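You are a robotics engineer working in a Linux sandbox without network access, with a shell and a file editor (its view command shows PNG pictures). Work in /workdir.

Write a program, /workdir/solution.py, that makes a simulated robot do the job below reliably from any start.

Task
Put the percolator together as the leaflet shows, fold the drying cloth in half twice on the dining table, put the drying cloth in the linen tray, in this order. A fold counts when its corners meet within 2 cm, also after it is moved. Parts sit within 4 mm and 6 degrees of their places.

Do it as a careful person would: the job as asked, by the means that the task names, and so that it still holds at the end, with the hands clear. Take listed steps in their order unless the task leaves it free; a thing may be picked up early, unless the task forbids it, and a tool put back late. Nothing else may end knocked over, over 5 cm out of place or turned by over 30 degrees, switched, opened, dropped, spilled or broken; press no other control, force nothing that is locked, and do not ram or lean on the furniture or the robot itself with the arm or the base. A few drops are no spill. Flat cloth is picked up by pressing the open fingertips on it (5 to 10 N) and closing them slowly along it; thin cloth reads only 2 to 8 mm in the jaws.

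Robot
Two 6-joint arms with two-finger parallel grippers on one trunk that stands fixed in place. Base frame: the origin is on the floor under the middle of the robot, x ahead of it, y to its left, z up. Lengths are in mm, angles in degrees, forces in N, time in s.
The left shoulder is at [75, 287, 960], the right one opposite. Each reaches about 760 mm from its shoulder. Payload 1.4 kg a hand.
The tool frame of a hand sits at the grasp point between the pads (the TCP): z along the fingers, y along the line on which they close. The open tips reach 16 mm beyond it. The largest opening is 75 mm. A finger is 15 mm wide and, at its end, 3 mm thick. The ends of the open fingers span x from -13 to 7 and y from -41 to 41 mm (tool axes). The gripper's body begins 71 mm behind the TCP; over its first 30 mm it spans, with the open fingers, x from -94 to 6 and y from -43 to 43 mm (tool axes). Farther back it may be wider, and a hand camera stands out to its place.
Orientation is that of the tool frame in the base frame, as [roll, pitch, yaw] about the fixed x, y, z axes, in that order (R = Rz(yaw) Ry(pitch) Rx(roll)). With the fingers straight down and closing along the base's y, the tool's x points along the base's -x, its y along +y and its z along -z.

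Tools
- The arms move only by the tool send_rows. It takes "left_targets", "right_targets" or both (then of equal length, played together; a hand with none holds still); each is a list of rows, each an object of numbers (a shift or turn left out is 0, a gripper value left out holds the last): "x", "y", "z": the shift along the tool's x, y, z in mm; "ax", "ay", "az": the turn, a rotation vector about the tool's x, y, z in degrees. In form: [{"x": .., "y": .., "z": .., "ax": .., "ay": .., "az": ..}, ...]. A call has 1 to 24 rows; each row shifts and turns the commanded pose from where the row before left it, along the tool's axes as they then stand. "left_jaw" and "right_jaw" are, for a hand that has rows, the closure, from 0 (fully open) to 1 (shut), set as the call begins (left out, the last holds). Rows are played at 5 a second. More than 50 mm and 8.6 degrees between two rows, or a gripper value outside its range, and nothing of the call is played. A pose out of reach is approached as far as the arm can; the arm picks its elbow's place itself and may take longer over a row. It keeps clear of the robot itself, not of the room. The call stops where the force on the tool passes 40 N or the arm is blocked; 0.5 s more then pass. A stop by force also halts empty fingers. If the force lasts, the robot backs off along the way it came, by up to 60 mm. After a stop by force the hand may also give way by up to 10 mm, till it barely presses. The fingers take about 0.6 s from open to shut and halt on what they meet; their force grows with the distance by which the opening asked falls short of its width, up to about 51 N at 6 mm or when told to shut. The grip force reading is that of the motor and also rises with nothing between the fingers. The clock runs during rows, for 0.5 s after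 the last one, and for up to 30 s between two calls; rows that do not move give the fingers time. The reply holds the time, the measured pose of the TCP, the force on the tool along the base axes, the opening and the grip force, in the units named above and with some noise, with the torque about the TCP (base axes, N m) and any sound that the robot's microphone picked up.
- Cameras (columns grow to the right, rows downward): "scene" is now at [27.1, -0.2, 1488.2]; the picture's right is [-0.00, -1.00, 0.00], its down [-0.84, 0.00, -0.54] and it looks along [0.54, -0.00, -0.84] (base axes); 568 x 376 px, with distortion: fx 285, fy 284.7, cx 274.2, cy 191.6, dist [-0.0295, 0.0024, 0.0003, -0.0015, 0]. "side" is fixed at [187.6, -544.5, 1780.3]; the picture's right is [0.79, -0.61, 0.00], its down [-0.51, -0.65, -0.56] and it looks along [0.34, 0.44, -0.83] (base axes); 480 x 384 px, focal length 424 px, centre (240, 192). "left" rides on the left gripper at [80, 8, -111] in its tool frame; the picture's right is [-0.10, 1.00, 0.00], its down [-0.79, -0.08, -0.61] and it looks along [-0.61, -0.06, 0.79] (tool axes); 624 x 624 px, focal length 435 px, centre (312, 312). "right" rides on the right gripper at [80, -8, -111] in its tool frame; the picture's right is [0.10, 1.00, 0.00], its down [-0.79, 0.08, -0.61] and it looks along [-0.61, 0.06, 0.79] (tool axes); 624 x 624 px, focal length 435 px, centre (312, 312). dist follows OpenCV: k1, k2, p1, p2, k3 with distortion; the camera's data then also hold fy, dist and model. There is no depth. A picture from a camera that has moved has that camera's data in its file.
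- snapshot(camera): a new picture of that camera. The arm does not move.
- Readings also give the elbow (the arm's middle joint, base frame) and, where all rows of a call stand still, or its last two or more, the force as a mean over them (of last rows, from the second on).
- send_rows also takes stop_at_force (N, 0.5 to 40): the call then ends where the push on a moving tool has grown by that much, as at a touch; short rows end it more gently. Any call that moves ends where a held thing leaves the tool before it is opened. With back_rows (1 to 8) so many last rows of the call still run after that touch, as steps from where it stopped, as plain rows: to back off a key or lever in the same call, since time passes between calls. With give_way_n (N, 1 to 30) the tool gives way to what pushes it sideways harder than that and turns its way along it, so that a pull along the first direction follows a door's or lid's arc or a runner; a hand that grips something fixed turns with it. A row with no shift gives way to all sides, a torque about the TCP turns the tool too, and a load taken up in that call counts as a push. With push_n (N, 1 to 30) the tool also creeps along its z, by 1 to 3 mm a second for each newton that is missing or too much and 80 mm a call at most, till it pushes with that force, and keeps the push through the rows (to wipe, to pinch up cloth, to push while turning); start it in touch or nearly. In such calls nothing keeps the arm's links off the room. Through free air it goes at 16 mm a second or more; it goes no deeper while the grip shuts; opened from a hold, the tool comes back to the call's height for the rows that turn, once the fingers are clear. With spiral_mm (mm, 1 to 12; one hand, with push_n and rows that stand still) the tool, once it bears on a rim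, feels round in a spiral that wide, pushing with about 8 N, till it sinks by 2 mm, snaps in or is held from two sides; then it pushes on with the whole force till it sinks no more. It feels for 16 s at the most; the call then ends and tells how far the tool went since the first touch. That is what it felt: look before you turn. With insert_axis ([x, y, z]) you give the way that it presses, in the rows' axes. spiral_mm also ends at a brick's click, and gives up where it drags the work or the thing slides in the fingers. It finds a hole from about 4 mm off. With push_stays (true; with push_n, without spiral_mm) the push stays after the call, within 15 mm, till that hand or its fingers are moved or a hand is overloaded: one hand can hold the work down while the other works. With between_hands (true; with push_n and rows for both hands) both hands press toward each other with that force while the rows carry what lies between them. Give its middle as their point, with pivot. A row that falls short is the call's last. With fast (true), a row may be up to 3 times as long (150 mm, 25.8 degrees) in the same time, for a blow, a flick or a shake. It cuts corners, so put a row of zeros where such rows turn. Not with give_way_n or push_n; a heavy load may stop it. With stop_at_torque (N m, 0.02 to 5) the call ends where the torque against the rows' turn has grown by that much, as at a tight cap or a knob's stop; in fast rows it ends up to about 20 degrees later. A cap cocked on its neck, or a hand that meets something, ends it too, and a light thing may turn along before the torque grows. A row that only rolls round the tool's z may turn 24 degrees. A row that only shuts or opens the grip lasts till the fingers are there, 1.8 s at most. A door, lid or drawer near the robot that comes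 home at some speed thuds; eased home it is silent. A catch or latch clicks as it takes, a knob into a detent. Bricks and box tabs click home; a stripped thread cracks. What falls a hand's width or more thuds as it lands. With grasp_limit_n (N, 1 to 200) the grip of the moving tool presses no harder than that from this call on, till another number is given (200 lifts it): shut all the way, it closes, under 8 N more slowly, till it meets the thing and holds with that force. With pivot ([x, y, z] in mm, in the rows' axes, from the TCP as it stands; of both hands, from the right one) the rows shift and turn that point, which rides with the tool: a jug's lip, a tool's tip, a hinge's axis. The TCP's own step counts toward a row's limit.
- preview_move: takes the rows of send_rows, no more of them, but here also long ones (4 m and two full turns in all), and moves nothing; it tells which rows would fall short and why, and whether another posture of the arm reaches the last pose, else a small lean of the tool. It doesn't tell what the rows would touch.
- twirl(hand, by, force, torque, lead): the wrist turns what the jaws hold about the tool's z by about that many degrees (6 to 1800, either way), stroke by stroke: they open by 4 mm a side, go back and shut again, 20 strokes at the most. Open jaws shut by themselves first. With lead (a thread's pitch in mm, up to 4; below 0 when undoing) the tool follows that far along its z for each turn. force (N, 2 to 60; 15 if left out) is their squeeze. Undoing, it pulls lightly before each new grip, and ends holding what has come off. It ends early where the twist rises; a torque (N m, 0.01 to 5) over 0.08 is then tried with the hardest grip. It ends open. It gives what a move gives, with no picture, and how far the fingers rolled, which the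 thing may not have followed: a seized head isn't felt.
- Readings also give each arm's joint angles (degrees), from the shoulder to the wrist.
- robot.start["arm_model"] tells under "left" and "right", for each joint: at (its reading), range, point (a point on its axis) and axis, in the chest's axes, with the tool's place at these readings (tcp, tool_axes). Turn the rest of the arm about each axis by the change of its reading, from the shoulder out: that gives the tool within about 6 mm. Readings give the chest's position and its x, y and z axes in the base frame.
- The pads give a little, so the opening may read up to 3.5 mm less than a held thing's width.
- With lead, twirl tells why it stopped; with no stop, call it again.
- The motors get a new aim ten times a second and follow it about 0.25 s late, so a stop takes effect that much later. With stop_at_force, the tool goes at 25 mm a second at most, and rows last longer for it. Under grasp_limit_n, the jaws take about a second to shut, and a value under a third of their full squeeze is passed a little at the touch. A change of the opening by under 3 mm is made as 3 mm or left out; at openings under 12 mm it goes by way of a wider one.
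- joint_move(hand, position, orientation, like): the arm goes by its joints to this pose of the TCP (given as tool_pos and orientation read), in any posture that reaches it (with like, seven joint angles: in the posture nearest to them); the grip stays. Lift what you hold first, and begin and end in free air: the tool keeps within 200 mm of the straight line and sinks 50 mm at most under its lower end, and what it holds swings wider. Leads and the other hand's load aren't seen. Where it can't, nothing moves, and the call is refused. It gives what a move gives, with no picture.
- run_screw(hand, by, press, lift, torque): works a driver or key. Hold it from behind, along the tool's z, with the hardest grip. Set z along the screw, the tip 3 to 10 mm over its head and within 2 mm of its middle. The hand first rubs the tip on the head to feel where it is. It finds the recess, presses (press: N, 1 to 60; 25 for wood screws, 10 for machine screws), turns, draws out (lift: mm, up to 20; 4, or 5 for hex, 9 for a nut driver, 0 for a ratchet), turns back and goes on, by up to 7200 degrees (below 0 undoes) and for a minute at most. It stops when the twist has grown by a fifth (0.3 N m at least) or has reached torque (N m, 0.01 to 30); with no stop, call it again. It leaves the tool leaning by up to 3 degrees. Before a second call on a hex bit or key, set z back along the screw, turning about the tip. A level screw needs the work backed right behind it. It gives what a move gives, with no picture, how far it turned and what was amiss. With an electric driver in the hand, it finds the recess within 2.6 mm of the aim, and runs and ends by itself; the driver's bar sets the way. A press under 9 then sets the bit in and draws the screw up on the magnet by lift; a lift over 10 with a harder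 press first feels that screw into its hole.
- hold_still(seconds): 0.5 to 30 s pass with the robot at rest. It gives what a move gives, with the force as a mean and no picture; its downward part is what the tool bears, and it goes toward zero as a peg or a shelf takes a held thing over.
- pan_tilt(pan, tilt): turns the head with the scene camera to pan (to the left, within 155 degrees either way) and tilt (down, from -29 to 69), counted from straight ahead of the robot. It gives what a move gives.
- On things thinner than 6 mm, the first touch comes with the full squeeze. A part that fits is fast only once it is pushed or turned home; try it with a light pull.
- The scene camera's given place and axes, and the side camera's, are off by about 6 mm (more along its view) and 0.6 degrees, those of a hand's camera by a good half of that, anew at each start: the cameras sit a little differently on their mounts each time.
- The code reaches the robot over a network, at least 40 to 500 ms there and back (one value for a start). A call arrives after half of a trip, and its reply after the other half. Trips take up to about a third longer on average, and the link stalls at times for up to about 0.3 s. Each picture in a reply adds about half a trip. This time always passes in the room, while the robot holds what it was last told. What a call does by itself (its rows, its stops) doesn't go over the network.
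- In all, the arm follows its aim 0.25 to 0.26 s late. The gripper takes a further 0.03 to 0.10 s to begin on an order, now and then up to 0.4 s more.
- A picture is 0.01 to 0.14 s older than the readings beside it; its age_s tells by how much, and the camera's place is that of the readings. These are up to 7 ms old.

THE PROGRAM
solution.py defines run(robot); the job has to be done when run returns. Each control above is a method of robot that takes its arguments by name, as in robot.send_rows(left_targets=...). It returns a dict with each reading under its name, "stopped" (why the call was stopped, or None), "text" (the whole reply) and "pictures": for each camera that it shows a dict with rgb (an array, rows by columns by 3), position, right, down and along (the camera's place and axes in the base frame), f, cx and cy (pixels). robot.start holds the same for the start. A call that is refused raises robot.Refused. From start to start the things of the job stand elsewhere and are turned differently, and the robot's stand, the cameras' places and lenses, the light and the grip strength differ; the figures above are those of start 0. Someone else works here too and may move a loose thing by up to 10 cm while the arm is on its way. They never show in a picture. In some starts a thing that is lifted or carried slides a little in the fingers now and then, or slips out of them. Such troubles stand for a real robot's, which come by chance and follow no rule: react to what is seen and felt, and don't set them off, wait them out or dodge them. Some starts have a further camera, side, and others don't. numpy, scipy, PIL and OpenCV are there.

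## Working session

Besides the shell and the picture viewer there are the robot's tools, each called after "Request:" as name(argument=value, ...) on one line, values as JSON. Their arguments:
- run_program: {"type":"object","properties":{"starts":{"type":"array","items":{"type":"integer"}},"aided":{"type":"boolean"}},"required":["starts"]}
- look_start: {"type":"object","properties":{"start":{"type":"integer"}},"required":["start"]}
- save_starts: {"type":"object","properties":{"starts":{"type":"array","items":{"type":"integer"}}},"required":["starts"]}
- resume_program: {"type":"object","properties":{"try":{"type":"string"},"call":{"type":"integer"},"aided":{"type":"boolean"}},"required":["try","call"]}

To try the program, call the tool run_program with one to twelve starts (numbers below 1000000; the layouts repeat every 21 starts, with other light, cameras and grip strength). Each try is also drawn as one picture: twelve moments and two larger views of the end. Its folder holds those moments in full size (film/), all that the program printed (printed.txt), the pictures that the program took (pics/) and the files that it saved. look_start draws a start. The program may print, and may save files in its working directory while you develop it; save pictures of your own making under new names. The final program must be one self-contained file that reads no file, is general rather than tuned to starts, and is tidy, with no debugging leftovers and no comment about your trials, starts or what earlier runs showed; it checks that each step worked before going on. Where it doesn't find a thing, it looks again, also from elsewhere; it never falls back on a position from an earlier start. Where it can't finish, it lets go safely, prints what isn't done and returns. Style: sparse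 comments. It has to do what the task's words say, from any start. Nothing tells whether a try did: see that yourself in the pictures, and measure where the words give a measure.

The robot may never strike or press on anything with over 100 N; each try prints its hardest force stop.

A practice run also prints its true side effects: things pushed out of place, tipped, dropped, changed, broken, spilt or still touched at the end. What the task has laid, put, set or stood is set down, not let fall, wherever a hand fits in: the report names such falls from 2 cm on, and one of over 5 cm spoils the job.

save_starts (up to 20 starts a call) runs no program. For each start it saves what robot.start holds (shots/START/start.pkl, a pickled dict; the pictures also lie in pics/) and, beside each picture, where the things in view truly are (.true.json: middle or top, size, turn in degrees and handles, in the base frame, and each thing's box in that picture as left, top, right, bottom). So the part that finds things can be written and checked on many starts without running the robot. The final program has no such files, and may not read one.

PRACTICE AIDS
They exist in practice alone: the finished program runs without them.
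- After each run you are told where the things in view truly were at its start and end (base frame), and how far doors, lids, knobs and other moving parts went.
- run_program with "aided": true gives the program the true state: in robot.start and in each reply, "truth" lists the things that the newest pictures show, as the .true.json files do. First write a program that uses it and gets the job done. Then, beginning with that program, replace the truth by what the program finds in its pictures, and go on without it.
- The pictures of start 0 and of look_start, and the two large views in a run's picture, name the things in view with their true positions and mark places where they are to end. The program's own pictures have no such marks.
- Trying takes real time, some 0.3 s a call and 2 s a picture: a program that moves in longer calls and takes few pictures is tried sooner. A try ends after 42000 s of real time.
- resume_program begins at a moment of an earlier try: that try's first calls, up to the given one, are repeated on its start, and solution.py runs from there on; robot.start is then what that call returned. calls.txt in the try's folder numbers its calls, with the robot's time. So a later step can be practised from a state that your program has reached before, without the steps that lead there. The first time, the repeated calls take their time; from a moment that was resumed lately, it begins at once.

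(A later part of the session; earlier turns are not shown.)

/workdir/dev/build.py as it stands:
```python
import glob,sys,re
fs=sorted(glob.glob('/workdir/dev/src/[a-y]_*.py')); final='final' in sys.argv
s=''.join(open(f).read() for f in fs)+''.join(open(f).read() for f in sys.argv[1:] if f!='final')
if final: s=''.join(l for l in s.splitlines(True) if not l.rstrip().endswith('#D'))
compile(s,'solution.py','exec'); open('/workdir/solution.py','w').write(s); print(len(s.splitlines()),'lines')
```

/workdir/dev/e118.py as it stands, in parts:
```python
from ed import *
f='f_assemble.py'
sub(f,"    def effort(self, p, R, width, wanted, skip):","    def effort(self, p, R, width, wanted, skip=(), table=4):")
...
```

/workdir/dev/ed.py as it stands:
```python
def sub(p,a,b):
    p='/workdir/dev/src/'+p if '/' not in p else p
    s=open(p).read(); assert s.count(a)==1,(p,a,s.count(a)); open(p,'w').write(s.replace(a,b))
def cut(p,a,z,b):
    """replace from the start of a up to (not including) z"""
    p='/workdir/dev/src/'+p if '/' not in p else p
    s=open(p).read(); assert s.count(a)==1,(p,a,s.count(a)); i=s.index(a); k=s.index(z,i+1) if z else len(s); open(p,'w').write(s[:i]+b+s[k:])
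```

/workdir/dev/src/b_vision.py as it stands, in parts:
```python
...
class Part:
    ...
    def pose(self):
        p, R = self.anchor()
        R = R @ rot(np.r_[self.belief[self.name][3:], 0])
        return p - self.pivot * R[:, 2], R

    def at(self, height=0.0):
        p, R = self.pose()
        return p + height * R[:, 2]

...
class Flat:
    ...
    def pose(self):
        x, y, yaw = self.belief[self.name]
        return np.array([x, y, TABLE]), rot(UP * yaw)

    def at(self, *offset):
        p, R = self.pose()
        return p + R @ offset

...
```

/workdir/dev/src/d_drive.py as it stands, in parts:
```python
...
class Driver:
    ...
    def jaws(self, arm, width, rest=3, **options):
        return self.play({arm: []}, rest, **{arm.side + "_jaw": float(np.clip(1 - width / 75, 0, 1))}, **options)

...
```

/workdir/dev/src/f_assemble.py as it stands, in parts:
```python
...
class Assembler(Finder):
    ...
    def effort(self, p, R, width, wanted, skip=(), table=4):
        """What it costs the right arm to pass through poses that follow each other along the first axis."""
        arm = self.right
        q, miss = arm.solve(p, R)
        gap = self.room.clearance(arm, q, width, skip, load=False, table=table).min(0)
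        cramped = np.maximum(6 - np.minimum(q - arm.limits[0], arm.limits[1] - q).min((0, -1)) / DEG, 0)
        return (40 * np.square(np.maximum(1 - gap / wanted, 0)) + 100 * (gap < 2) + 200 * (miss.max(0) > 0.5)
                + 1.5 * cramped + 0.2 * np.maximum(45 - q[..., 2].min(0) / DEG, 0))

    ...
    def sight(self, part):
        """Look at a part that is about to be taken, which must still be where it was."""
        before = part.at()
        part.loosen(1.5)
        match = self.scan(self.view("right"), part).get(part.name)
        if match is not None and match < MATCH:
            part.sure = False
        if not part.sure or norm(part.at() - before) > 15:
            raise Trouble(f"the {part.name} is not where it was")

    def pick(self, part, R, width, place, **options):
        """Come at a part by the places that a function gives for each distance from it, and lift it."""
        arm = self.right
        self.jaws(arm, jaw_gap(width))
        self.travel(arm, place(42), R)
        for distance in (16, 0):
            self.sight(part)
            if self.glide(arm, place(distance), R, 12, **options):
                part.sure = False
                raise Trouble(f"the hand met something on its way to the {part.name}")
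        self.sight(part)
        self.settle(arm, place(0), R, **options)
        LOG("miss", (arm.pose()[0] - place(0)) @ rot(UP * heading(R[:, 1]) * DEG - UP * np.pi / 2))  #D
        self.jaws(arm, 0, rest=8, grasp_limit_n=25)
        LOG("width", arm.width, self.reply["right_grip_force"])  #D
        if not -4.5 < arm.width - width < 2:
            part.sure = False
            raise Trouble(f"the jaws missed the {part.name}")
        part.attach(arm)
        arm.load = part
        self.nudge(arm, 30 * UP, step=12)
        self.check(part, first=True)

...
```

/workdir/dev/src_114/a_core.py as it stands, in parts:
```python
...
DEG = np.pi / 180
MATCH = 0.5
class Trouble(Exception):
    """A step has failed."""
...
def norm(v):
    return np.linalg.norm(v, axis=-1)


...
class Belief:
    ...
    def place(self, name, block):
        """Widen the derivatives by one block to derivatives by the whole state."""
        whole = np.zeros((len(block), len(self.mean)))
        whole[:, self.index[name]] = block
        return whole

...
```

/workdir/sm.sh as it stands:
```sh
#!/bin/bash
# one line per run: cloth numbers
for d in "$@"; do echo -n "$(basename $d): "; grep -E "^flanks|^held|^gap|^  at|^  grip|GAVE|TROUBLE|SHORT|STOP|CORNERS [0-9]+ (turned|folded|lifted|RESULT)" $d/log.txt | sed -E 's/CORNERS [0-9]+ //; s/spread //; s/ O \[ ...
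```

```bash
cd /workdir/dev && cp -r src src_119 && python3 - <<'E'
from ed import *
sub('f_assemble.py','''        cramped = np.maximum(6 - np.minimum(q - arm.limits[0], arm.limits[1] - q).min((0, -1)) / DEG, 0)
        return (40 * np.square(np.maximum(1 - gap / wanted, 0)) + 100 * (gap < 2) + 200 * (miss.max(0) > 0.5)
                + 1.5 * cramped + 0.2 * np.maximum(45 - q[..., 2].min(0) / DEG, 0))''','''        cramped = np.maximum(6 - np.minimum(q - arm.limits[0], arm.limits[1] - q).min((0, -1)) / DEG, 0)
        stretched = np.interp(q[..., 2].min(0) / DEG, [14, 22, 28, 45], [80, 16, 4, 0])
        return 40 * np.square(np.maximum(1 - gap / wanted, 0)) + 100 * (gap < 2) + 200 * (miss.max(0) > 0.5) + 1.5 * cramped + stretched''')
sub('f_assemble.py','''        if match is not None and match < MATCH:
            part.sure = False
        if not part.sure or norm(part.at() - before) > 15:
            raise''','''        if match is not None and match < MATCH or norm(part.at() - before) > 15:
            part.sure = False
        if not part.sure:
            raise''')
sub('f_assemble.py','''        self.jaws(arm, 0, rest=8, grasp_limit_n=25)
''','''        if norm(arm.pose()[0] - place(0)) > 6:
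            raise Trouble(f"the hand does not get to the {part.name}")
        self.jaws(arm, 0, rest=8, grasp_limit_n=25)
''')
E
grep -h "^miss" ../runs/11[1-8]*/log.txt | sed 's/miss//; s/[][]//g' | awk '{print sqrt($1*$1+$2*$2+$3*$3)}' | sort -n | tail -8; python3 build.py
```

```text
4.20653
4.83281
5.28319
6.29504
6.45199
9.95094
23.5456
45.3659
2182 lines
```

```bash
cd /workdir && grep -A3 "^miss" runs/11[1-8]*/log.txt | grep -E "miss|width" | awk '/miss/{m=$0; s=$0; sub(/.*miss/,"",s); gsub(/[][]/,"",s); split(s,a," "); d=sqrt(a[1]^2+a[2]^2+a[3]^2)} /width/{if(d>4) print m, "|", $2,$3}'
```

```text
runs/111_start127/log.txt:miss [-3.13 -0.75 -5.41] | 28.6 25.3
runs/111_start134/log.txt:miss [1.21 0.74 4.62] | 15.7 21.4
runs/114_start135/log.txt:miss [ 0.04 -0.47 -4.18] | 57.1 21.7
runs/115_start128/log.txt:miss [ 8.38 -1.22 21.97] | 0.0 41.2
runs/116_start1/log.txt:miss [1.91 0.24 4.92] | 28.1 21.0
runs/116_start6/log.txt:miss [ 6.32 -0.5   7.67] | 40.0 0.0
runs/116_start6/log.txt:miss [4.91 2.65 3.24] | 28.3 25.2
runs/118_start0/log.txt:miss [ 1.43 -0.55 45.34] | 0.0 0.1
```

```bash
cd /workdir/dev && sed -i 's/place(0)) > 6:/place(0)) > 8:/' src/f_assemble.py && python3 build.py
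```

```text
2182 lines
```

Request:
run_program(starts=[147,148,149,150,151,152,153,154,155,156,157,158], aided=true)

```text
start 147: the program ran to its end; ended at 528 s after 283 calls; force stops 0; side effects: perc basket on the floor; picture: runs/119_start147/film.png
truly, at the start (base frame, mm): coffee pot middle [544.0, -252.0, 807.0], turned 20.0 degrees; pump stem middle [502.0, -402.0, 815.0], turned -65.0 degrees; copper spring middle [732.0, -223.0, 760.0], turned 150.0 degrees; coffee filter cup middle [314.0, -327.0, 770.0], turned -10.0 degrees; spreader plate middle [393.0, -233.0, 757.0], turned -92.0 degrees; coffee pot lid middle [647.0, -412.0, 773.0], turned -112.0 degrees; amber knob middle [399.0, -338.0, 765.0], turned 63.0 degrees; drying cloth middle [493.0, 45.0, 751.0], its own corners [[339.0, -155.0, 751.0], [619.0, -165.0, 751.0], [641.0, 237.0, 751.0], [359.0, 247.0, 751.0]], 100% lying open; dining table top [571.0, 30.0, 750.0], turned -90.0 degrees; linen tray top [539.0, 421.0, 757.0], turned -98.0 degrees
truly, at the end (base frame, mm): coffee pot middle [544.0, -252.0, 807.0], turned 20.0 degrees; pump stem middle [548.0, -253.0, 819.0], turned -46.0 degrees; copper spring middle [548.0, -253.0, 815.0], turned 118.0 degrees; coffee filter cup middle [-348.0, -223.0, 20.0], turned -25.0 degrees; spreader plate middle [393.0, -233.0, 757.0], turned -92.0 degrees; coffee pot lid middle [647.0, -412.0, 773.0], turned -112.0 degrees; amber knob middle [399.0, -338.0, 765.0], turned 63.0 degrees; drying cloth middle [493.0, 45.0, 751.0], its own corners [[339.0, -155.0, 751.0], [619.0, -165.0, 751.0], [641.0, 237.0, 751.0], [359.0, 247.0, 751.0]], 100% lying open; dining table top [571.0, 30.0, 750.0], turned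 -90.0 degrees; linen tray top [539.0, 421.0, 757.0], turned -98.0 degrees
Stopped: the cup is not in its place. Not done: put the percolator together; fold the cloth twice; put the cloth in the tray.

start 148: the program ran to its end; ended at 496 s after 348 calls; force stops 0; side effects: none; picture: runs/119_start148/film.png
truly, at the start (base frame, mm): coffee pot middle [507.0, -254.0, 807.0], turned 1.0 degrees; pump stem middle [470.0, -411.0, 815.0], turned -105.0 degrees; copper spring middle [635.0, -153.0, 760.0], turned -149.0 degrees; coffee filter cup middle [356.0, -335.0, 770.0], turned -121.0 degrees; spreader plate middle [315.0, -232.0, 757.0], turned -161.0 degrees; coffee pot lid middle [706.0, -316.0, 773.0], turned -22.0 degrees; amber knob middle [565.0, -398.0, 765.0], turned -72.0 degrees; drying cloth middle [446.0, 39.0, 751.0], its own corners [[295.0, -163.0, 751.0], [576.0, -169.0, 751.0], [591.0, 233.0, 751.0], [309.0, 239.0, 751.0]], 100% lying open; dining table top [571.0, 30.0, 750.0], turned -90.0 degrees; linen tray top [465.0, 404.0, 757.0], turned -74.0 degrees
truly, at the end (base frame, mm): coffee pot middle [507.0, -254.0, 807.0], turned 1.0 degrees; pump stem middle [509.0, -254.0, 819.0], turned -84.0 degrees; copper spring middle [509.0, -254.0, 815.0], turned -148.0 degrees; coffee filter cup middle [509.0, -253.0, 845.0], turned -108.0 degrees; spreader plate middle [509.0, -254.0, 872.0], turned -169.0 degrees; coffee pot lid middle [508.0, -254.0, 881.0], turned -15.0 degrees; amber knob middle [508.0, -254.0, 910.0], turned -54.0 degrees; drying cloth middle [448.0, 431.0, 763.0], its own corners [[528.0, 515.0, 758.0], [517.0, 516.0, 760.0], [519.0, 518.0, 761.0], [519.0, 520.0, 763.0]], 26% lying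 open; dining table top [571.0, 30.0, 750.0], turned -90.0 degrees; linen tray top [465.0, 404.0, 757.0], turned -74.0 degrees; linen tray middle [465.0, 404.0, 765.0], turned -74.0 degrees
Done.

start 149: the program ran to its end; ended at 501 s after 314 calls; force stops 0; side effects: none; picture: runs/119_start149/film.png
truly, at the start (base frame, mm): coffee pot middle [456.0, -267.0, 807.0], turned -1.0 degrees; pump stem middle [338.0, -400.0, 815.0], turned 165.0 degrees; copper spring middle [645.0, -360.0, 760.0], turned 36.0 degrees; coffee filter cup middle [234.0, -426.0, 770.0], turned -76.0 degrees; spreader plate middle [266.0, -219.0, 757.0], turned 1.0 degrees; coffee pot lid middle [470.0, -401.0, 773.0], turned -155.0 degrees; amber knob middle [236.0, -337.0, 765.0], turned 2.0 degrees; drying cloth middle [375.0, 41.0, 751.0], its own corners [[226.0, -164.0, 751.0], [508.0, -166.0, 751.0], [517.0, 237.0, 751.0], [235.0, 239.0, 751.0]], 100% lying open; dining table top [471.0, 30.0, 750.0], turned -90.0 degrees; linen tray top [417.0, 411.0, 757.0], turned -99.0 degrees; leaflet middle [666.0, 38.0, 883.0], turned -87.0 degrees
truly, at the end (base frame, mm): coffee pot middle [456.0, -267.0, 807.0], turned -1.0 degrees; pump stem middle [457.0, -267.0, 819.0], turned -170.0 degrees; copper spring middle [456.0, -268.0, 815.0], turned 46.0 degrees; coffee filter cup middle [457.0, -267.0, 845.0], turned -36.0 degrees; spreader plate middle [457.0, -267.0, 872.0], turned -45.0 degrees; coffee pot lid middle [457.0, -267.0, 881.0], turned -136.0 degrees; amber knob middle [457.0, -267.0, 910.0], turned 79.0 degrees; drying cloth middle [407.0, 431.0, 762.0], its own corners [[515.0, 471.0, 758.0], [507.0, 477.0, 760.0], [514.0,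 477.0, 761.0], [509.0, 483.0, 763.0]], 27% lying open; dining table top [471.0, 30.0, 750.0], turned -90.0 degrees; linen tray top [417.0, 411.0, 757.0], turned -99.0 degrees; linen tray middle [417.0, 411.0, 765.0], turned -99.0 degrees
Done.

start 150: the program ran to its end; ended at 447 s after 320 calls; force stops 0; side effects: none; picture: runs/119_start150/film.png
truly, at the start (base frame, mm): coffee pot middle [438.0, -211.0, 807.0], turned -1.0 degrees; pump stem middle [419.0, -343.0, 815.0], turned 17.0 degrees; copper spring middle [367.0, -132.0, 760.0], turned 58.0 degrees; coffee filter cup middle [307.0, -347.0, 770.0], turned -134.0 degrees; spreader plate middle [263.0, -163.0, 757.0], turned 56.0 degrees; coffee pot lid middle [620.0, -271.0, 773.0], turned -24.0 degrees; amber knob middle [297.0, -271.0, 765.0], turned -108.0 degrees; drying cloth middle [425.0, 91.0, 751.0], its own corners [[276.0, -114.0, 751.0], [558.0, -116.0, 751.0], [567.0, 287.0, 751.0], [285.0, 289.0, 751.0]], 100% lying open; dining table top [521.0, 80.0, 750.0], turned -90.0 degrees; linen tray top [541.0, 474.0, 757.0], turned -89.0 degrees
truly, at the end (base frame, mm): coffee pot middle [438.0, -211.0, 807.0], turned -1.0 degrees; pump stem middle [439.0, -211.0, 819.0], turned 37.0 degrees; copper spring middle [440.0, -211.0, 815.0], turned 32.0 degrees; coffee filter cup middle [440.0, -211.0, 845.0], turned -110.0 degrees; spreader plate middle [440.0, -212.0, 872.0], turned 15.0 degrees; coffee pot lid middle [439.0, -211.0, 881.0], turned -14.0 degrees; amber knob middle [439.0, -211.0, 910.0], turned -61.0 degrees; drying cloth middle [531.0, 491.0, 762.0], its own corners [[632.0, 548.0, 758.0], [623.0, 552.0, 760.0], [625.0, 557.0, 761.0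], [623.0, 559.0, 762.0]], 27% lying open; dining table top [521.0, 80.0, 750.0], turned -90.0 degrees; linen tray top [541.0, 474.0, 757.0], turned -89.0 degrees; linen tray middle [541.0, 474.0, 765.0], turned -89.0 degrees
Done.

start 151: the program ran to its end; ended at 514 s after 342 calls; force stops 0; side effects: none; picture: runs/119_start151/film.png
truly, at the start (base frame, mm): coffee pot middle [443.0, -278.0, 807.0], turned 8.0 degrees; pump stem middle [507.0, -398.0, 815.0], turned -179.0 degrees; copper spring middle [290.0, -318.0, 760.0], turned 38.0 degrees; coffee filter cup middle [314.0, -401.0, 770.0], turned -95.0 degrees; spreader plate middle [288.0, -234.0, 757.0], turned 104.0 degrees; coffee pot lid middle [664.0, -326.0, 773.0], turned -96.0 degrees; amber knob middle [641.0, -231.0, 765.0], turned 152.0 degrees; drying cloth middle [458.0, 44.0, 751.0], its own corners [[315.0, -164.0, 751.0], [595.0, -158.0, 751.0], [595.0, 243.0, 751.0], [314.0, 239.0, 751.0]], 100% lying open; dining table top [521.0, 30.0, 750.0], turned -90.0 degrees; linen tray top [436.0, 393.0, 757.0], turned -105.0 degrees; linen tray middle [436.0, 393.0, 765.0], turned -105.0 degrees
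truly, at the end (base frame, mm): coffee pot middle [443.0, -278.0, 807.0], turned 8.0 degrees; pump stem middle [444.0, -279.0, 819.0], turned -163.0 degrees; copper spring middle [445.0, -279.0, 815.0], turned 93.0 degrees; coffee filter cup middle [445.0, -279.0, 845.0], turned -69.0 degrees; spreader plate middle [445.0, -279.0, 872.0], turned 70.0 degrees; coffee pot lid middle [444.0, -278.0, 881.0], turned -91.0 degrees; amber knob middle [445.0, -278.0, 910.0], turned 119.0 degrees; drying cloth middle [425.0, 399.0, 762.0], its own corners [[534.0, 425.0, 758.0], [528.0, 431.0, 760.0], [540.0, 423.0, 758.0], [538.0, 428.0, 764.0]], 28% lying open; dining table top [521.0, 30.0, 750.0], turned -90.0 degrees; linen tray top [436.0, 393.0, 757.0], turned -105.0 degrees; linen tray middle [436.0, 393.0, 765.0], turned -105.0 degrees
Done.

start 152: the program ran to its end; ended at 490 s after 340 calls; force stops 0; side effects: none; picture: runs/119_start152/film.png
truly, at the start (base frame, mm): coffee pot middle [438.0, -215.0, 807.0], turned -6.0 degrees; pump stem middle [495.0, -369.0, 815.0], turned -104.0 degrees; copper spring middle [374.0, -349.0, 760.0], turned -15.0 degrees; coffee filter cup middle [296.0, -333.0, 770.0], turned -115.0 degrees; spreader plate middle [278.0, -228.0, 757.0], turned -151.0 degrees; coffee pot lid middle [723.0, -226.0, 773.0], turned -28.0 degrees; amber knob middle [619.0, -134.0, 765.0], turned -70.0 degrees; drying cloth middle [411.0, 92.0, 751.0], its own corners [[243.0, -97.0, 751.0], [523.0, -127.0, 751.0], [571.0, 273.0, 751.0], [291.0, 303.0, 751.0]], 100% lying open; dining table top [521.0, 80.0, 750.0], turned -90.0 degrees; linen tray top [425.0, 466.0, 757.0], turned -83.0 degrees
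truly, at the end (base frame, mm): coffee pot middle [439.0, -215.0, 807.0], turned -6.0 degrees; pump stem middle [441.0, -215.0, 819.0], turned -83.0 degrees; copper spring middle [441.0, -216.0, 815.0], turned 3.0 degrees; coffee filter cup middle [440.0, -215.0, 845.0], turned -94.0 degrees; spreader plate middle [441.0, -215.0, 872.0], turned 144.0 degrees; coffee pot lid middle [439.0, -215.0, 881.0], turned -23.0 degrees; amber knob middle [439.0, -215.0, 910.0], turned -56.0 degrees; drying cloth middle [412.0, 484.0, 762.0], its own corners [[505.0, 552.0, 758.0], [494.0, 556.0, 760.0], [500.0, 557.0, 761.0], [497.0, 561.0, 762.0]], 26% lying open; dining table top [521.0, 80.0, 750.0], turned -90.0 degrees; linen tray top [425.0, 466.0, 757.0], turned -83.0 degrees; linen tray middle [425.0, 466.0, 765.0], turned -83.0 degrees
Done.

start 153: the program ran to its end; ended at 525 s after 329 calls; force stops 0; side effects: none; picture: runs/119_start153/film.png
truly, at the start (base frame, mm): coffee pot middle [487.0, -236.0, 807.0], turned 3.0 degrees; pump stem middle [512.0, -406.0, 815.0], turned 93.0 degrees; copper spring middle [496.0, -329.0, 760.0], turned 169.0 degrees; coffee filter cup middle [375.0, -390.0, 770.0], turned 106.0 degrees; spreader plate middle [342.0, -212.0, 757.0], turned 168.0 degrees; coffee pot lid middle [645.0, -381.0, 773.0], turned 155.0 degrees; amber knob middle [322.0, -305.0, 765.0], turned 36.0 degrees; drying cloth middle [475.0, 41.0, 751.0], its own corners [[326.0, -164.0, 751.0], [608.0, -166.0, 751.0], [617.0, 237.0, 751.0], [335.0, 239.0, 751.0]], 100% lying open; dining table top [571.0, 30.0, 750.0], turned -90.0 degrees; linen tray top [556.0, 380.0, 757.0], turned -96.0 degrees
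truly, at the end (base frame, mm): coffee pot middle [487.0, -236.0, 807.0], turned 3.0 degrees; pump stem middle [489.0, -236.0, 819.0], turned 115.0 degrees; copper spring middle [489.0, -237.0, 815.0], turned 174.0 degrees; coffee filter cup middle [489.0, -236.0, 845.0], turned 131.0 degrees; spreader plate middle [490.0, -237.0, 872.0], turned 99.0 degrees; coffee pot lid middle [488.0, -235.0, 881.0], turned 172.0 degrees; amber knob middle [488.0, -235.0, 910.0], turned 46.0 degrees; drying cloth middle [543.0, 396.0, 762.0], its own corners [[646.0, 450.0, 758.0], [637.0, 455.0, 760.0], [636.0, 454.0, 761.0], [638.0, 459.0, 763.0]], 27% lying open; dining table top [571.0, 30.0, 750.0], turned -90.0 degrees; linen tray top [556.0, 380.0, 757.0], turned -96.0 degrees
Done.

start 154: the program ran to its end; ended at 490 s after 308 calls; force stops 0; side effects: none; picture: runs/119_start154/film.png
truly, at the start (base frame, mm): coffee pot middle [507.0, -241.0, 807.0], turned 8.0 degrees; pump stem middle [419.0, -374.0, 815.0], turned -141.0 degrees; copper spring middle [511.0, -331.0, 760.0], turned -95.0 degrees; coffee filter cup middle [290.0, -418.0, 770.0], turned 31.0 degrees; spreader plate middle [337.0, -225.0, 757.0], turned -59.0 degrees; coffee pot lid middle [678.0, -346.0, 773.0], turned -96.0 degrees; amber knob middle [310.0, -342.0, 765.0], turned -154.0 degrees; drying cloth middle [425.0, 41.0, 751.0], its own corners [[276.0, -164.0, 751.0], [558.0, -166.0, 751.0], [567.0, 237.0, 751.0], [285.0, 239.0, 751.0]], 100% lying open; dining table top [521.0, 30.0, 750.0], turned -90.0 degrees; linen tray top [513.0, 429.0, 757.0], turned -82.0 degrees
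truly, at the end (base frame, mm): coffee pot middle [507.0, -241.0, 807.0], turned 8.0 degrees; pump stem middle [510.0, -240.0, 819.0], turned -116.0 degrees; copper spring middle [510.0, -240.0, 815.0], turned -84.0 degrees; coffee filter cup middle [510.0, -240.0, 845.0], turned 76.0 degrees; spreader plate middle [359.0, 21.0, 758.0], turned 26.0 degrees; coffee pot lid middle [678.0, -346.0, 773.0], turned -96.0 degrees; amber knob middle [310.0, -342.0, 765.0], turned -154.0 degrees; drying cloth middle [425.0, 41.0, 751.0], its own corners [[277.0, -163.0, 751.0], [557.0, -166.0, 751.0], [567.0, 237.0, 751.0], [285.0, 239.0, 751.0]], 100% lying open; dining table top [521.0, 30.0, 750.0], turned -90.0 degrees; linen tray top [513.0, 429.0, 757.0], turned -82.0 degrees; linen tray middle [513.0, 429.0, 765.0], turned -82.0 degrees
Stopped: the plate is not in its place. Not done: put the percolator together; fold the cloth twice; put the cloth in the tray.

start 155: the program ran to its end; ended at 557 s after 327 calls; force stops 0; side effects: none; picture: runs/119_start155/film.png
truly, at the start (base frame, mm): coffee pot middle [490.0, -292.0, 807.0], turned 0.0 degrees; pump stem middle [509.0, -425.0, 815.0], turned -64.0 degrees; copper spring middle [624.0, -312.0, 760.0], turned 56.0 degrees; coffee filter cup middle [337.0, -428.0, 770.0], turned -3.0 degrees; spreader plate middle [353.0, -271.0, 757.0], turned -86.0 degrees; coffee pot lid middle [744.0, -415.0, 773.0], turned -176.0 degrees; amber knob middle [342.0, -354.0, 765.0], turned -100.0 degrees; drying cloth middle [452.0, -20.0, 751.0], its own corners [[303.0, -224.0, 751.0], [584.0, -227.0, 751.0], [595.0, 175.0, 751.0], [313.0, 179.0, 751.0]], 100% lying open; dining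 table top [571.0, -20.0, 750.0], turned -90.0 degrees; linen tray top [471.0, 368.0, 757.0], turned -84.0 degrees
truly, at the end (base frame, mm): coffee pot middle [490.0, -292.0, 807.0], turned 0.0 degrees; pump stem middle [491.0, -291.0, 819.0], turned -48.0 degrees; copper spring middle [491.0, -292.0, 815.0], turned 110.0 degrees; coffee filter cup middle [492.0, -291.0, 845.0], turned 23.0 degrees; spreader plate middle [492.0, -292.0, 872.0], turned 168.0 degrees; coffee pot lid middle [491.0, -292.0, 881.0], turned -165.0 degrees; amber knob middle [491.0, -292.0, 910.0], turned -78.0 degrees; drying cloth middle [466.0, 384.0, 762.0], its own corners [[562.0, 447.0, 758.0], [553.0, 451.0, 760.0], [560.0, 450.0, 761.0], [561.0, 451.0, 762.0]], 26% lying open; dining table top [571.0, -20.0, 750.0], turned -90.0 degrees; linen tray top [471.0, 368.0, 757.0], turned -84.0 degrees; linen tray middle [471.0, 368.0, 765.0], turned -84.0 degrees
Done.

start 156: the program ran to its end; ended at 541 s after 399 calls; force stops 0; side effects: none; picture: runs/119_start156/film.png
truly, at the start (base frame, mm): coffee pot middle [454.0, -232.0, 807.0], turned 1.0 degrees; pump stem middle [410.0, -376.0, 815.0], turned -79.0 degrees; copper spring middle [705.0, -376.0, 760.0], turned 97.0 degrees; coffee filter cup middle [659.0, -264.0, 770.0], turned -146.0 degrees; spreader plate middle [306.0, -292.0, 757.0], turned -115.0 degrees; coffee pot lid middle [537.0, -380.0, 773.0], turned -87.0 degrees; amber knob middle [322.0, -377.0, 765.0], turned -147.0 degrees; drying cloth middle [451.0, 44.0, 751.0], its own corners [[290.0, -150.0, 751.0], [570.0, -171.0, 751.0], [605.0, 230.0, 751.0], [325.0, 251.0, 751.0]], 100% lying open; dining table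 top [521.0, 30.0, 750.0], turned -90.0 degrees; linen tray top [528.0, 390.0, 757.0], turned -79.0 degrees
truly, at the end (base frame, mm): coffee pot middle [454.0, -232.0, 807.0], turned 1.0 degrees; pump stem middle [456.0, -232.0, 819.0], turned -55.0 degrees; copper spring middle [455.0, -232.0, 815.0], turned 174.0 degrees; coffee filter cup middle [456.0, -231.0, 845.0], turned -150.0 degrees; spreader plate middle [456.0, -231.0, 872.0], turned -102.0 degrees; coffee pot lid middle [456.0, -232.0, 881.0], turned -68.0 degrees; amber knob middle [456.0, -233.0, 910.0], turned -121.0 degrees; drying cloth middle [510.0, 412.0, 762.0], its own corners [[597.0, 486.0, 758.0], [588.0, 488.0, 760.0], [588.0, 493.0, 761.0], [588.0, 495.0, 763.0]], 27% lying open; dining table top [521.0, 30.0, 750.0], turned -90.0 degrees; linen tray top [527.0, 391.0, 757.0], turned -79.0 degrees; linen tray middle [527.0, 391.0, 765.0], turned -79.0 degrees
Done.

start 157: the program ran to its end; ended at 601 s after 397 calls; force stops 0; side effects: none; picture: runs/119_start157/film.png
truly, at the start (base frame, mm): coffee pot middle [439.0, -165.0, 807.0], turned 0.0 degrees; pump stem middle [533.0, -307.0, 815.0], turned -88.0 degrees; copper spring middle [610.0, -173.0, 760.0], turned -75.0 degrees; coffee filter cup middle [391.0, -300.0, 770.0], turned 173.0 degrees; spreader plate middle [302.0, -123.0, 757.0], turned -76.0 degrees; coffee pot lid middle [706.0, -254.0, 773.0], turned 8.0 degrees; amber knob middle [279.0, -277.0, 765.0], turned -35.0 degrees; drying cloth middle [429.0, 120.0, 751.0], its own corners [[288.0, -89.0, 751.0], [569.0, -82.0, 751.0], [564.0, 321.0, 751.0], [283.0, 313.0, 751.0]], 100% lying open; dining table top [521.0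, 130.0, 750.0], turned -90.0 degrees; linen tray top [520.0, 511.0, 757.0], turned -93.0 degrees; leaflet middle [693.0, 163.0, 883.0], turned -86.0 degrees
truly, at the end (base frame, mm): coffee pot middle [439.0, -165.0, 807.0], turned 0.0 degrees; pump stem middle [441.0, -166.0, 819.0], turned -69.0 degrees; coffee filter cup middle [441.0, -165.0, 845.0], turned -168.0 degrees; spreader plate middle [442.0, -166.0, 872.0], turned -169.0 degrees; coffee pot lid middle [441.0, -165.0, 881.0], turned 33.0 degrees; amber knob middle [441.0, -165.0, 910.0], turned 52.0 degrees; drying cloth middle [394.0, 214.0, 759.0], its own corners [[431.0, 55.0, 751.0], [435.0, 61.0, 753.0], [385.0, 194.0, 753.0], [402.0, 182.0, 753.0]], 32% lying open; dining table top [521.0, 130.0, 750.0], turned -90.0 degrees; linen tray top [520.0, 511.0, 757.0], turned -93.0 degrees; linen tray middle [520.0, 511.0, 765.0], turned -93.0 degrees
Stopped: the hanging corners could not be taken. Not done: fold the cloth twice; put the cloth in the tray.

start 158: the program ran to its end; ended at 163 s after 125 calls; force stops 0; side effects: none; picture: runs/119_start158/film.png
truly, at the start (base frame, mm): coffee pot middle [409.0, -320.0, 807.0], turned 5.0 degrees; pump stem middle [387.0, -435.0, 815.0], turned -87.0 degrees; copper spring middle [530.0, -322.0, 760.0], turned -108.0 degrees; coffee filter cup middle [260.0, -467.0, 770.0], turned -25.0 degrees; spreader plate middle [255.0, -256.0, 757.0], turned -78.0 degrees; coffee pot lid middle [578.0, -406.0, 773.0], turned -170.0 degrees; amber knob middle [251.0, -361.0, 765.0], turned -64.0 degrees; drying cloth middle [401.0, -11.0, 751.0], its own corners [[270.0, -227.0, 751.0], [551.0, -206.0, 751.0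], [525.0, 196.0, 751.0], [245.0, 174.0, 751.0]], 100% lying open; dining table top [471.0, -20.0, 750.0], turned -90.0 degrees; linen tray top [441.0, 362.0, 757.0], turned -91.0 degrees; leaflet middle [654.0, -23.0, 883.0], turned -91.0 degrees; linen tray middle [441.0, 362.0, 765.0], turned -91.0 degrees
truly, at the end (base frame, mm): coffee pot middle [409.0, -320.0, 807.0], turned 5.0 degrees; pump stem middle [409.0, -320.0, 819.0], turned -68.0 degrees; copper spring middle [408.0, -320.0, 815.0], turned -105.0 degrees; coffee filter cup middle [260.0, -467.0, 770.0], turned -25.0 degrees; spreader plate middle [255.0, -256.0, 757.0], turned -78.0 degrees; coffee pot lid middle [578.0, -406.0, 773.0], turned -170.0 degrees; amber knob middle [251.0, -361.0, 765.0], turned -64.0 degrees; drying cloth middle [401.0, -11.0, 751.0], its own corners [[270.0, -227.0, 751.0], [551.0, -206.0, 751.0], [525.0, 196.0, 751.0], [245.0, 174.0, 751.0]], 100% lying open; dining table top [471.0, -20.0, 750.0], turned -90.0 degrees; linen tray top [441.0, 362.0, 757.0], turned -91.0 degrees; linen tray middle [441.0, 362.0, 765.0], turned -91.0 degrees
Stopped: the cup is not in its place. Not done: put the percolator together; fold the cloth twice; put the cloth in the tray.
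```

```bash
cd /workdir; for s in 147 154 158; do echo == $s; sed -n '/KEEP cup/,$p' runs/119_start$s/log.txt | grep -E "KEEP|TROUBLE|STOP|plan|DOUBT|found|SEATED|SHORT" | cut -c1-130 | head -14; done; W=900 ./sm.sh runs/119_start157
```

```text
== 147
KEEP cup call 100
plan 15.0 0.0 1.28
STOP stopped in row 7 (right hand): the held thing left the tool; the commanded pose is now the measured one
TROUBLE the right arm was stopped on its way: stopped in row 7 (right hand): the held thing left the tool; the commanded pose is n
KEEP cup call 114
found cup scene [ 497.77 -232.18  780.79] AXIS [ 0.25  0.96 -0.08] [-348.0, -223.0, -750.0] tilt 0
TROUBLE the cup was not found
KEEP cup call 142
TROUBLE the cup was not found
KEEP cup call 158
TROUBLE the cup was not found
KEEP cup call 174
TROUBLE the cup was not found
KEEP cup call 190
== 154
KEEP cup call 103
plan 15.0 0.62 1.27
SEATED cup [ 2.02  0.73 75.03] [3.0, 1.0, 75.0] tilt 0
KEEP plate call 143
plan 10.0 1.0 0.0
STOP stopped in row 9 (right hand): the held thing left the tool; the commanded pose is now the measured one
TROUBLE the right arm was stopped on its way: stopped in row 9 (right hand): the held thing left the tool; the commanded pose is n
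KEEP plate call 157
TROUBLE the plate was not found
KEEP plate call 179
TROUBLE the plate was not found
KEEP plate call 195
TROUBLE the plate was not found
KEEP plate call 211
== 158
KEEP cup call 84
TROUBLE the toppled cup is out of reach
KEEP cup call 88
TROUBLE the toppled cup is out of reach
KEEP cup call 92
TROUBLE the toppled cup is out of reach
KEEP cup call 96
TROUBLE the toppled cup is out of reach
KEEP cup call 100
TROUBLE the toppled cup is out of reach
KEEP cup call 104
TROUBLE the toppled cup is out of reach
KEEP cup call 108
TROUBLE the toppled cup is out of reach
119_start157: STOP (right hand): the held thing left the tool|TROUBLE the right arm was stopped on its way: (right hand): the held thing left the tool|STOP (right hand): the held thing left the tool|TROUBLE the right arm was stopped on its way: (right hand): the held thing left the tool|STOP (right hand): the held thing left the tool|TROUBLE the right arm was stopped on its way: (right hand): the held thing left the tool|STOP (right hand): the held thing left the tool|TROUBLE the right arm was stopped on its way: (right hand): the held thing left the tool|TROUBLE the knob is not where it was|TROUBLE the knob is not where it was|TROUBLE the knob is not where it was|TROUBLE the knob is not where it was|TROUBLE the knob is not where it was|TROUBLE the knob is standing after all|flanks [120 115 118 116] -0.07|turned [-3 -6 -2]|GAVE UP the hanging corners could not be taken|
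```

```bash
cd /workdir && grep -B22 -A6 -m1 "^STOP" runs/119_start147/log.txt | cut -c1-170; grep -B16 -A6 -m1 "^STOP" runs/119_start154/log.txt | cut -c1-170
```

```text
   t 129.0 r [ 545.7 -254.2  831.8] [1.7 0.  5.4] [-1.   0.3  0.6] 23.8
   t 131.4 r [ 546.  -254.   937.4] [ 1.1 -0.4  6. ] [-1.5 -0.2 -0.6] 23.8
  v100 right pot:0.95 stem:0.83 spring:0.80
SEATED spring [ 2.12 -0.91 54.98] [4.0, -1.0, 55.0] tilt 0
KEEP cup call 100
plan 15.0 0.0 1.28
   t 133.8 r [ 546.7 -255.2  937.2] [ 1.6 -0.5  5.6] [-0.2 -1.3 -0.7] 75.0
route 0 1 9.8 [20. 20.]
   t 136.3 r [ 315.  -329.1  836.5] [2.8 0.6 3.1] [-0.8  0.2  0.3] 75.0
  v103 right pot:1.00 lid:0.95 cup:0.92 plate:0.90 knob:0.93
   t 138.2 r [ 316.3 -329.5  810.5] [3.1 0.5 3.1] [-0.2  0.7  0.2] 75.0
  v105 right pot:1.00 lid:0.95 cup:0.97 plate:0.96 knob:0.94
   t 140.0 r [ 315.7 -329.4  795. ] [2.5 0.5 3.6] [0.5 1.  0.1] 75.0
  v107 right pot:1.00 lid:0.93 cup:0.96 plate:0.97 knob:0.93
   t 141.5 r [ 313.4 -329.8  791. ] [2.5 0.8 2.9] [-0.3  0.4  1. ] 75.0
miss [ 0.14  0.08 -0.55]
   t 144.5 r [ 311.8 -329.9  789.7] [0.9 0.7 1.6] [-0.1  0.3  0. ] 57.0
width 57.0 23.7
   t 145.9 r [ 310.7 -329.5  817.3] [-0.3  1.1 -0.5] [0.1 0.6 0. ] 57.0
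  v111 right pot:1.00 cup:0.98
   off [-236.86  -77.17] 27.24 tilt [ 0.56 -0.01] F 0.0 hand [ 5.55 -0.13  0.05] [-0.26  0.03]
route 7 0 4.0 [20. 20.]
STOP stopped in row 7 (right hand): the held thing left the tool; the commanded pose is now the measured one
   t 149.4 r [ 370.5 -323.1  961.5] [0. 0. 0.] [ 1.3 -0.8  0.5] 12.5
TROUBLE the right arm was stopped on its way: stopped in row 7 (right hand): the held thing left the tool; the commanded pose is now the measured one
   t 150.4 r [ 370.  -323.6  969.9] [-0.6 -0.5 -1.6] [ 0.2 -0.2 -0.4] 0.0
   t 152.0 r [ 369.9 -323.7  970.7] [-0.7 -0.6 -0.8] [-1.1  0.8 -0.3] 75.0
KEEP cup call 114
route 0 0 100.9 [20. 20.]
   t 31.8 r [ 415.9 -373.5  912.7] [ 0.4 -1.   1.2] [0.5 0.2 0.3] 29.8
  v22 right pot:0.97 lid:0.82 stem:0.92 spring:0.78
   t 33.6 r [ 417.7 -372.   887.9] [ 1.7 -0.3  2.2] [-0.8 -0.5  0.6] 29.8
  v24 right pot:0.98 lid:0.84 stem:0.95 spring:0.74
   t 35.2 r [ 417.  -371.6  872.5] [1.6 0.4 2.8] [ 0.4 -0.6 -0.7] 29.8
  v26 right pot:0.98 lid:0.91 stem:0.96 spring:0.82
   t 36.7 r [ 414.8 -371.1  869.4] [1.1 1.  2.4] [ 1.6 -0.7 -0.3] 29.8
   t 37.7 r [ 414.1 -371.9  868.7] [-0.1  1.2  1.3] [-0.4 -0.6 -0.1] 29.8
   t 38.7 r [ 415.1 -372.1  869.5] [-0.3  1.2  1. ] [ 0.8  0.7 -0.8] 29.8
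miss [-0.18 -0.04 -0.29]
   t 42.1 r [ 415.8 -372.5  869.8] [0.3 0.8 1.3] [-0.1  0.9  0. ] 8.8
width 8.8 25.9
   t 43.5 r [ 413.6 -371.3  895.2] [-1.8  2.  -3.3] [-0.3  0.  -0.4] 8.8
  v32 right pot:0.97 stem:0.95
   off [ -95.07 -134.73] 26.07 tilt [0.5  0.05] F -0.4 hand [ 4.96 -0.19  0.76] [ 0.06 -0.24]
route 7 0 2.8 [20. 20.]
STOP stopped in row 5 (right hand): the held thing left the tool; the commanded pose is now the measured one
   t 45.5 r [ 433.  -349.  1015.1] [0. 0. 0.] [-1.6  0.  -1.6] 0.0
TROUBLE the right arm was stopped on its way: stopped in row 5 (right hand): the held thing left the tool; the commanded pose is now the measured one
   t 46.5 r [ 432.8 -348.4 1024.8] [-0.2  0.6 -0.3] [-0.8 -0.1 -0.1] 0.0
   t 48.1 r [ 432.7 -348.4 1024.2] [-0.3  0.6 -0.8] [1.  0.3 1. ] 74.5
KEEP stem call 35
route 0 0 51.8 [20. 20.]
```

```bash
cd /workdir && grep -nE "cup|^KEEP" runs/119_start158/log.txt | cut -c1-170 | head -60
```

```text
26:    candidate cup [ 282. -472.] 0.61 0.54
27:    candidate cup [ 270. -624.] 0.32 0.19
59:    candidate cup [ 274. -476.] 0.48 0.59
67:    candidate cup [ 794. -148.] 0.48 0.66 90 96 3.23 [-0.78  0.59 -0.23]
68:    candidate cup [ 690. -168.] 0.44 0.79 90 264 4.55 [ 0.78 -0.58  0.23]
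69:found cup right [ 705.48 -122.46  774.73] AXIS [ 0.78 -0.58  0.23] [260.0, -467.0, 0.0] tilt 0
70:  v22 right pot:0.95 lid:0.98 spring:0.80 cup:1.00
81:KEEP stem call 24
130:KEEP spring call 55
175:KEEP cup call 84
179:TROUBLE the toppled cup is out of reach
182:KEEP cup call 88
186:TROUBLE the toppled cup is out of reach
189:KEEP cup call 92
193:TROUBLE the toppled cup is out of reach
196:KEEP cup call 96
200:TROUBLE the toppled cup is out of reach
203:KEEP cup call 100
207:TROUBLE the toppled cup is out of reach
210:KEEP cup call 104
214:TROUBLE the toppled cup is out of reach
217:KEEP cup call 108
221:TROUBLE the toppled cup is out of reach
224:KEEP cup call 112
228:TROUBLE the toppled cup is out of reach
231:KEEP cup call 116
235:TROUBLE the toppled cup is out of reach
238:KEEP cup call 120
242:TROUBLE the toppled cup is out of reach
245:GAVE UP the cup is not in its place
```

```bash
cd /workdir && sed -n '/KEEP plate call 157/,/KEEP plate call 179/p' runs/119_start154/log.txt | cut -c1-150 | grep -v "^   t\|^route"; sed -n '/KEEP turned/,$p' runs/119_start157/log.txt | cut -c1-220 | grep -v "^route"; grep -E "^CORNERS|^lying" runs/119_start157/log.txt | cut -c1-220
```

```text
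KEEP plate call 157
  v159 right pot:0.93 lid:0.89
    candidate plate [362.  40.] 0.69 0.32 0 0 0.27 [0. 0. 1.]
  v161 right pot:0.92
  v163 right pot:0.88 lid:0.86
leaflet [627.  72. 750.] -6 0.88
tray [523. 445. 750.] 8 0.76 [2.78 5.15 0.  ]
tray fit {'tray': 0.5989508} [520.44 440.32   0.14] [513.0, 429.0, 0.0] tilt 0
    candidate plate [370.  28.] 0.76 0.43 0 0 1.33 [0. 0. 1.]
  v165 scene 
  v167 right pot:0.91 lid:0.95
  v169 right pot:1.00 lid:0.94
  v171 right pot:0.96
  v173 right pot:0.88 lid:0.86
    candidate plate [386.  20.] 0.53 0.22 0 0 -0.54 [0. 0. 1.]
  v175 right pot:0.91 knob:1.00
    candidate plate [366.  40.] 0.73 0.11 0 0 -2.3 [0. 0. 1.]
  v177 right pot:0.90
TROUBLE the plate was not found
KEEP plate call 179
KEEP turned call 371
   t 538.0 r [ 250.8 -259.2  997.2] [ 0.8  0.6 -2.7] [1.  0.3 0.5] 75.0
   t 541.9 r [410.5  97.7 865.7] [ 0.4 -0.9 -1. ] [-0.1 -0.5  0.2] 75.0
   t 544.7 r [425.1 187.2 856.7] [-0.7 -0.1  0.1] [-0.7 -0.6  0. ] 75.0
   t 547.0 r [425.1 187.7 856.6] [-0.6  0.5 -0. ] [-0.1 -0.7  0.2] 29.8
   t 549.6 r [425.2 188.2 856.6] [-0.6  0.9 -0. ] [-0.2 -0.4  0.3] 3.2
   t 551.2 r [425.7 188.3 857. ] [-0.1  1.   0.4] [-0.2 -0.8  1.5] 75.0
   t 552.8 r [415.3 138.  852.7] [-1.4  2.2 -6. ] [ 1.6  0.2 -0.7] 75.0
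   t 555.0 r [428.3 205.  859. ] [-0.5  0.1  0.2] [-0.2 -0.1  0.4] 75.0
   t 557.0 r [428.  205.4 858. ] [-0.8  0.5 -0.8] [0.1 1.  0.5] 30.0
   t 559.8 r [428.5 205.5 857.9] [-0.4  0.6 -0.9] [-0.3 -0.3  0. ] 3.5
   t 561.4 r [428.  205.5 857.7] [-0.8  0.7 -1.1] [-0.6  0.9 -0.2] 74.6
   t 563.0 r [418.  154.2 854.5] [-1.8  0.8 -6.3] [ 1.   0.1 -0.5] 74.6
   t 565.2 r [430.9 222.6 861.1] [-1.1  0.1  0.3] [-1.4 -0.9  0.4] 74.6
   t 566.2 r [432.1 222.9 860.6] [-0.9  0.5  0.1] [-0.2  0.2  0. ] 74.6
   t 568.6 r [432.4 222.9 860.2] [-0.6  0.5 -0.3] [-0.4 -0.2  0. ] 29.9
   t 571.4 r [431.7 223.4 860.1] [-1.3  1.  -0.4] [ 0.6 -0.1  0.7] 3.4
   t 573.0 r [432.1 223.4 860.2] [-0.9  0.9 -0.3] [-0.3 -0.8 -0.1] 75.0
   t 574.7 r [422.  171.5 857.2] [-1.   0.4 -5.8] [0.3 1.7 0.3] 75.0
GAVE UP the hanging corners could not be taken
   t 582.0 l [431.3 261.2 785.1] [ 0.2 -0.3  2.4] [-0.6 -0.3  0.2] 2.0
   t 584.0 l [430.6 261.2 784.3] [-0.5 -0.4  1.6] [ 0.1 -0.7 -0.2] 62.2
   t 585.6 l [430.5 271.2 833.3] [-2.5 -1.6 -2.5] [ 0.7 -0.4 -0.1] 62.2
   t 587.0 l [430.8 271.  872.7] [-2.2 -1.8 -3.1] [-0.3 -0.2 -0.6] 62.2
   t 592.5 l [ 223.6  514.4 1005.3] [ 2.1  0.1 -0.9] [0.9 0.1 0.3] 62.2
   t 594.1 l [ 191.5  519.7 1018.2] [ 1.6 -0.4 -2. ] [-0.5  0.1 -0.2] 62.2
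   t 599.7 r [ 210.4 -516.9 1011.5] [-0.1  1.2 -3.9] [-0.8  0.8 -1.2] 75.0
   t 600.9 r [ 189.9 -518.6 1016.8] [-0.   1.3 -3.2] [0.9 0.1 0.7] 75.0
CORNERS 355 pinched spread 471 O [544. -89.   1.] rel [[-236, -6, 0], [-1, 402, 0], [-239, 396, 0]] 43 [-238, -6, 0] L [426. 266.  -2.] 2.2 R [430. -44.   2.] 2.2
CORNERS 365 strip spread 404 O [472. -55.   4.] rel [[-3, -6, -3], [-7, 398, -1], [-12, 396, -3]] 43 [-5, -2, -2] L [345. 296.   7.] 2.2 R [ 254. -260.  231.] 19.0
CORNERS 371 turned spread 147 O [439.  54.   3.] rel [[-3, -6, -2], [-4, 117, 79], [-3, 111, 81]] 43 [1, -6, 2] L [428. 255. 183.] 2.0 R [ 254. -260.  231.] 19.0
lying [438.63  55.2  750.  ] 85.82 hang [   7.25  -87.26 -100.3 ]
```

```bash
cd /workdir && sed -n 14,72p runs/119_start158/log.txt | cut -c1-140 | grep -v "^   t\|^route"; ls runs/119_start158/v0[0-2]*; grep -h "^held" runs/1[01]*/log.txt | sed -E 's/^held \[[^]]*\] ([0-9.]+).*/\1/' | sort -n | uniq -c | tr '\n' ' '
```

```text
calibrate right {'fingers': 0.9250693} [-4.76 -1.1   7.61 -0.   -0.   -0.  ]
leaflet [567.   0. 750.] -6 0.88
tray [439. 373. 750.] 0 0.7 [439. 373.   0.]
tray fit {'tray': 0.49447823} [439. 373.   0.] [441.0, 362.0, 0.0] tilt 0
    candidate pot [ 418. -320.] 0.75 0.77
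    candidate pot [ 374. -280.] 0.47 0.4
    candidate pot [ 266. -496.] 0.45 0.22
found pot scene [ 433.55 -319.22  750.  ]
    candidate lid [ 594. -400.] 0.71 0.74
    candidate lid [ 286. -480.] 0.42 0.29
found lid scene [ 600.65 -404.76  750.  ]
    candidate cup [ 282. -472.] 0.61 0.54
    candidate cup [ 270. -624.] 0.32 0.19
    candidate plate [ 270. -256.] 0.83 0.95
found plate scene [ 270.29 -253.75  750.  ]
    candidate stem [ 290. -480.] 0.5 0.41
    candidate stem [ 402. -432.] 0.49 0.88
found stem scene [ 404.3  -437.06  750.  ]
    candidate knob [ 266. -360.] 0.78 1.0
    candidate knob [ 542. -328.] 0.35 0.61
found knob scene [ 265.05 -362.62  750.  ]
    candidate spring [ 550. -324.] 0.69 0.95
    candidate spring [ 406. -540.] 0.57 0.18
    candidate spring [ 430. -544.] 0.54 0.24
    candidate spring [ 322. -544.] 0.51 0.34
found spring scene [ 548.61 -324.26  750.  ]
  v14 scene 
    candidate pot [ 414. -324.] 0.69 0.96
found pot right [ 411.35 -318.97  750.  ]
  v16 right pot:1.00 stem:0.95
    candidate lid [ 574. -408.] 0.81 0.9
found lid right [ 580.3  -408.04  750.01]
    candidate spring [ 538. -324.] 0.51 0.86
found spring right [ 534.18 -324.19  750.  ]
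  v18 right lid:1.00 spring:1.00
leaflet [567.  -6. 750.] -6 0.88
tray [439. 370. 750.] 0 0.69 [ 0. -3.  0.]
tray fit {'tray': 0.5852814} [432.93 367.33  -0.01] [441.0, 362.0, 0.0] tilt 0
    candidate cup [ 274. -476.] 0.48 0.59
    candidate plate [ 258. -256.] 0.82 0.93
found plate scene [ 256.53 -253.84  750.  ]
    candidate knob [ 254. -360.] 0.79 1.0
found knob scene [ 253.83 -361.16  750.  ]
  v20 scene 
    candidate cup [ 794. -148.] 0.48 0.66 90 96 3.23 [-0.78  0.59 -0.23]
    candidate cup [ 690. -168.] 0.44 0.79 90 264 4.55 [ 0.78 -0.58  0.23]
found cup right [ 705.48 -122.46  774.73] AXIS [ 0.78 -0.58  0.23] [260.0, -467.0, 0.0] tilt 0
  v22 right pot:0.95 lid:0.98 spring:0.80 cup:1.00
runs/119_start158/v014.jpg
runs/119_start158/v016.jpg
runs/119_start158/v018.jpg
runs/119_start158/v020.jpg
runs/119_start158/v022.jpg
runs/119_start158/v024.jpg
runs/119_start158/v027.jpg
runs/119_start158/v029.jpg
      1 1.9       1 2.0       2 2.2       2 2.3       2 2.4      11 2.5      14 2.6       8 2.7       4 2.8       1 2.9       1 3.4 
```

```bash
cd /workdir && python3 - <<'E'
import cv2,numpy as np
a=cv2.imread('runs/119_start158/v020.jpg'); b=cv2.imread('runs/119_start158/v022.jpg'); c=cv2.imread('runs/119_start154/v165.jpg'); d=cv2.imread('runs/119_start154/v161.jpg')
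a=cv2.resize(a[120:376,280:568],None,fx=2.4,fy=2.4,interpolation=cv2.INTER_CUBIC)[:600]; b=cv2.resize(b,(600,600)); c=cv2.resize(c[100:356,150:438],None,fx=2.4,fy=2.4,interpolation=cv2.INTER_CUBIC)[:600]; d=cv2.resize(d,(600,600))
cv2.imwrite('pics/m.png',np.vstack([np.hstack([a,b]),np.hstack([c,d])]))
E
```

```text
(no output)
```

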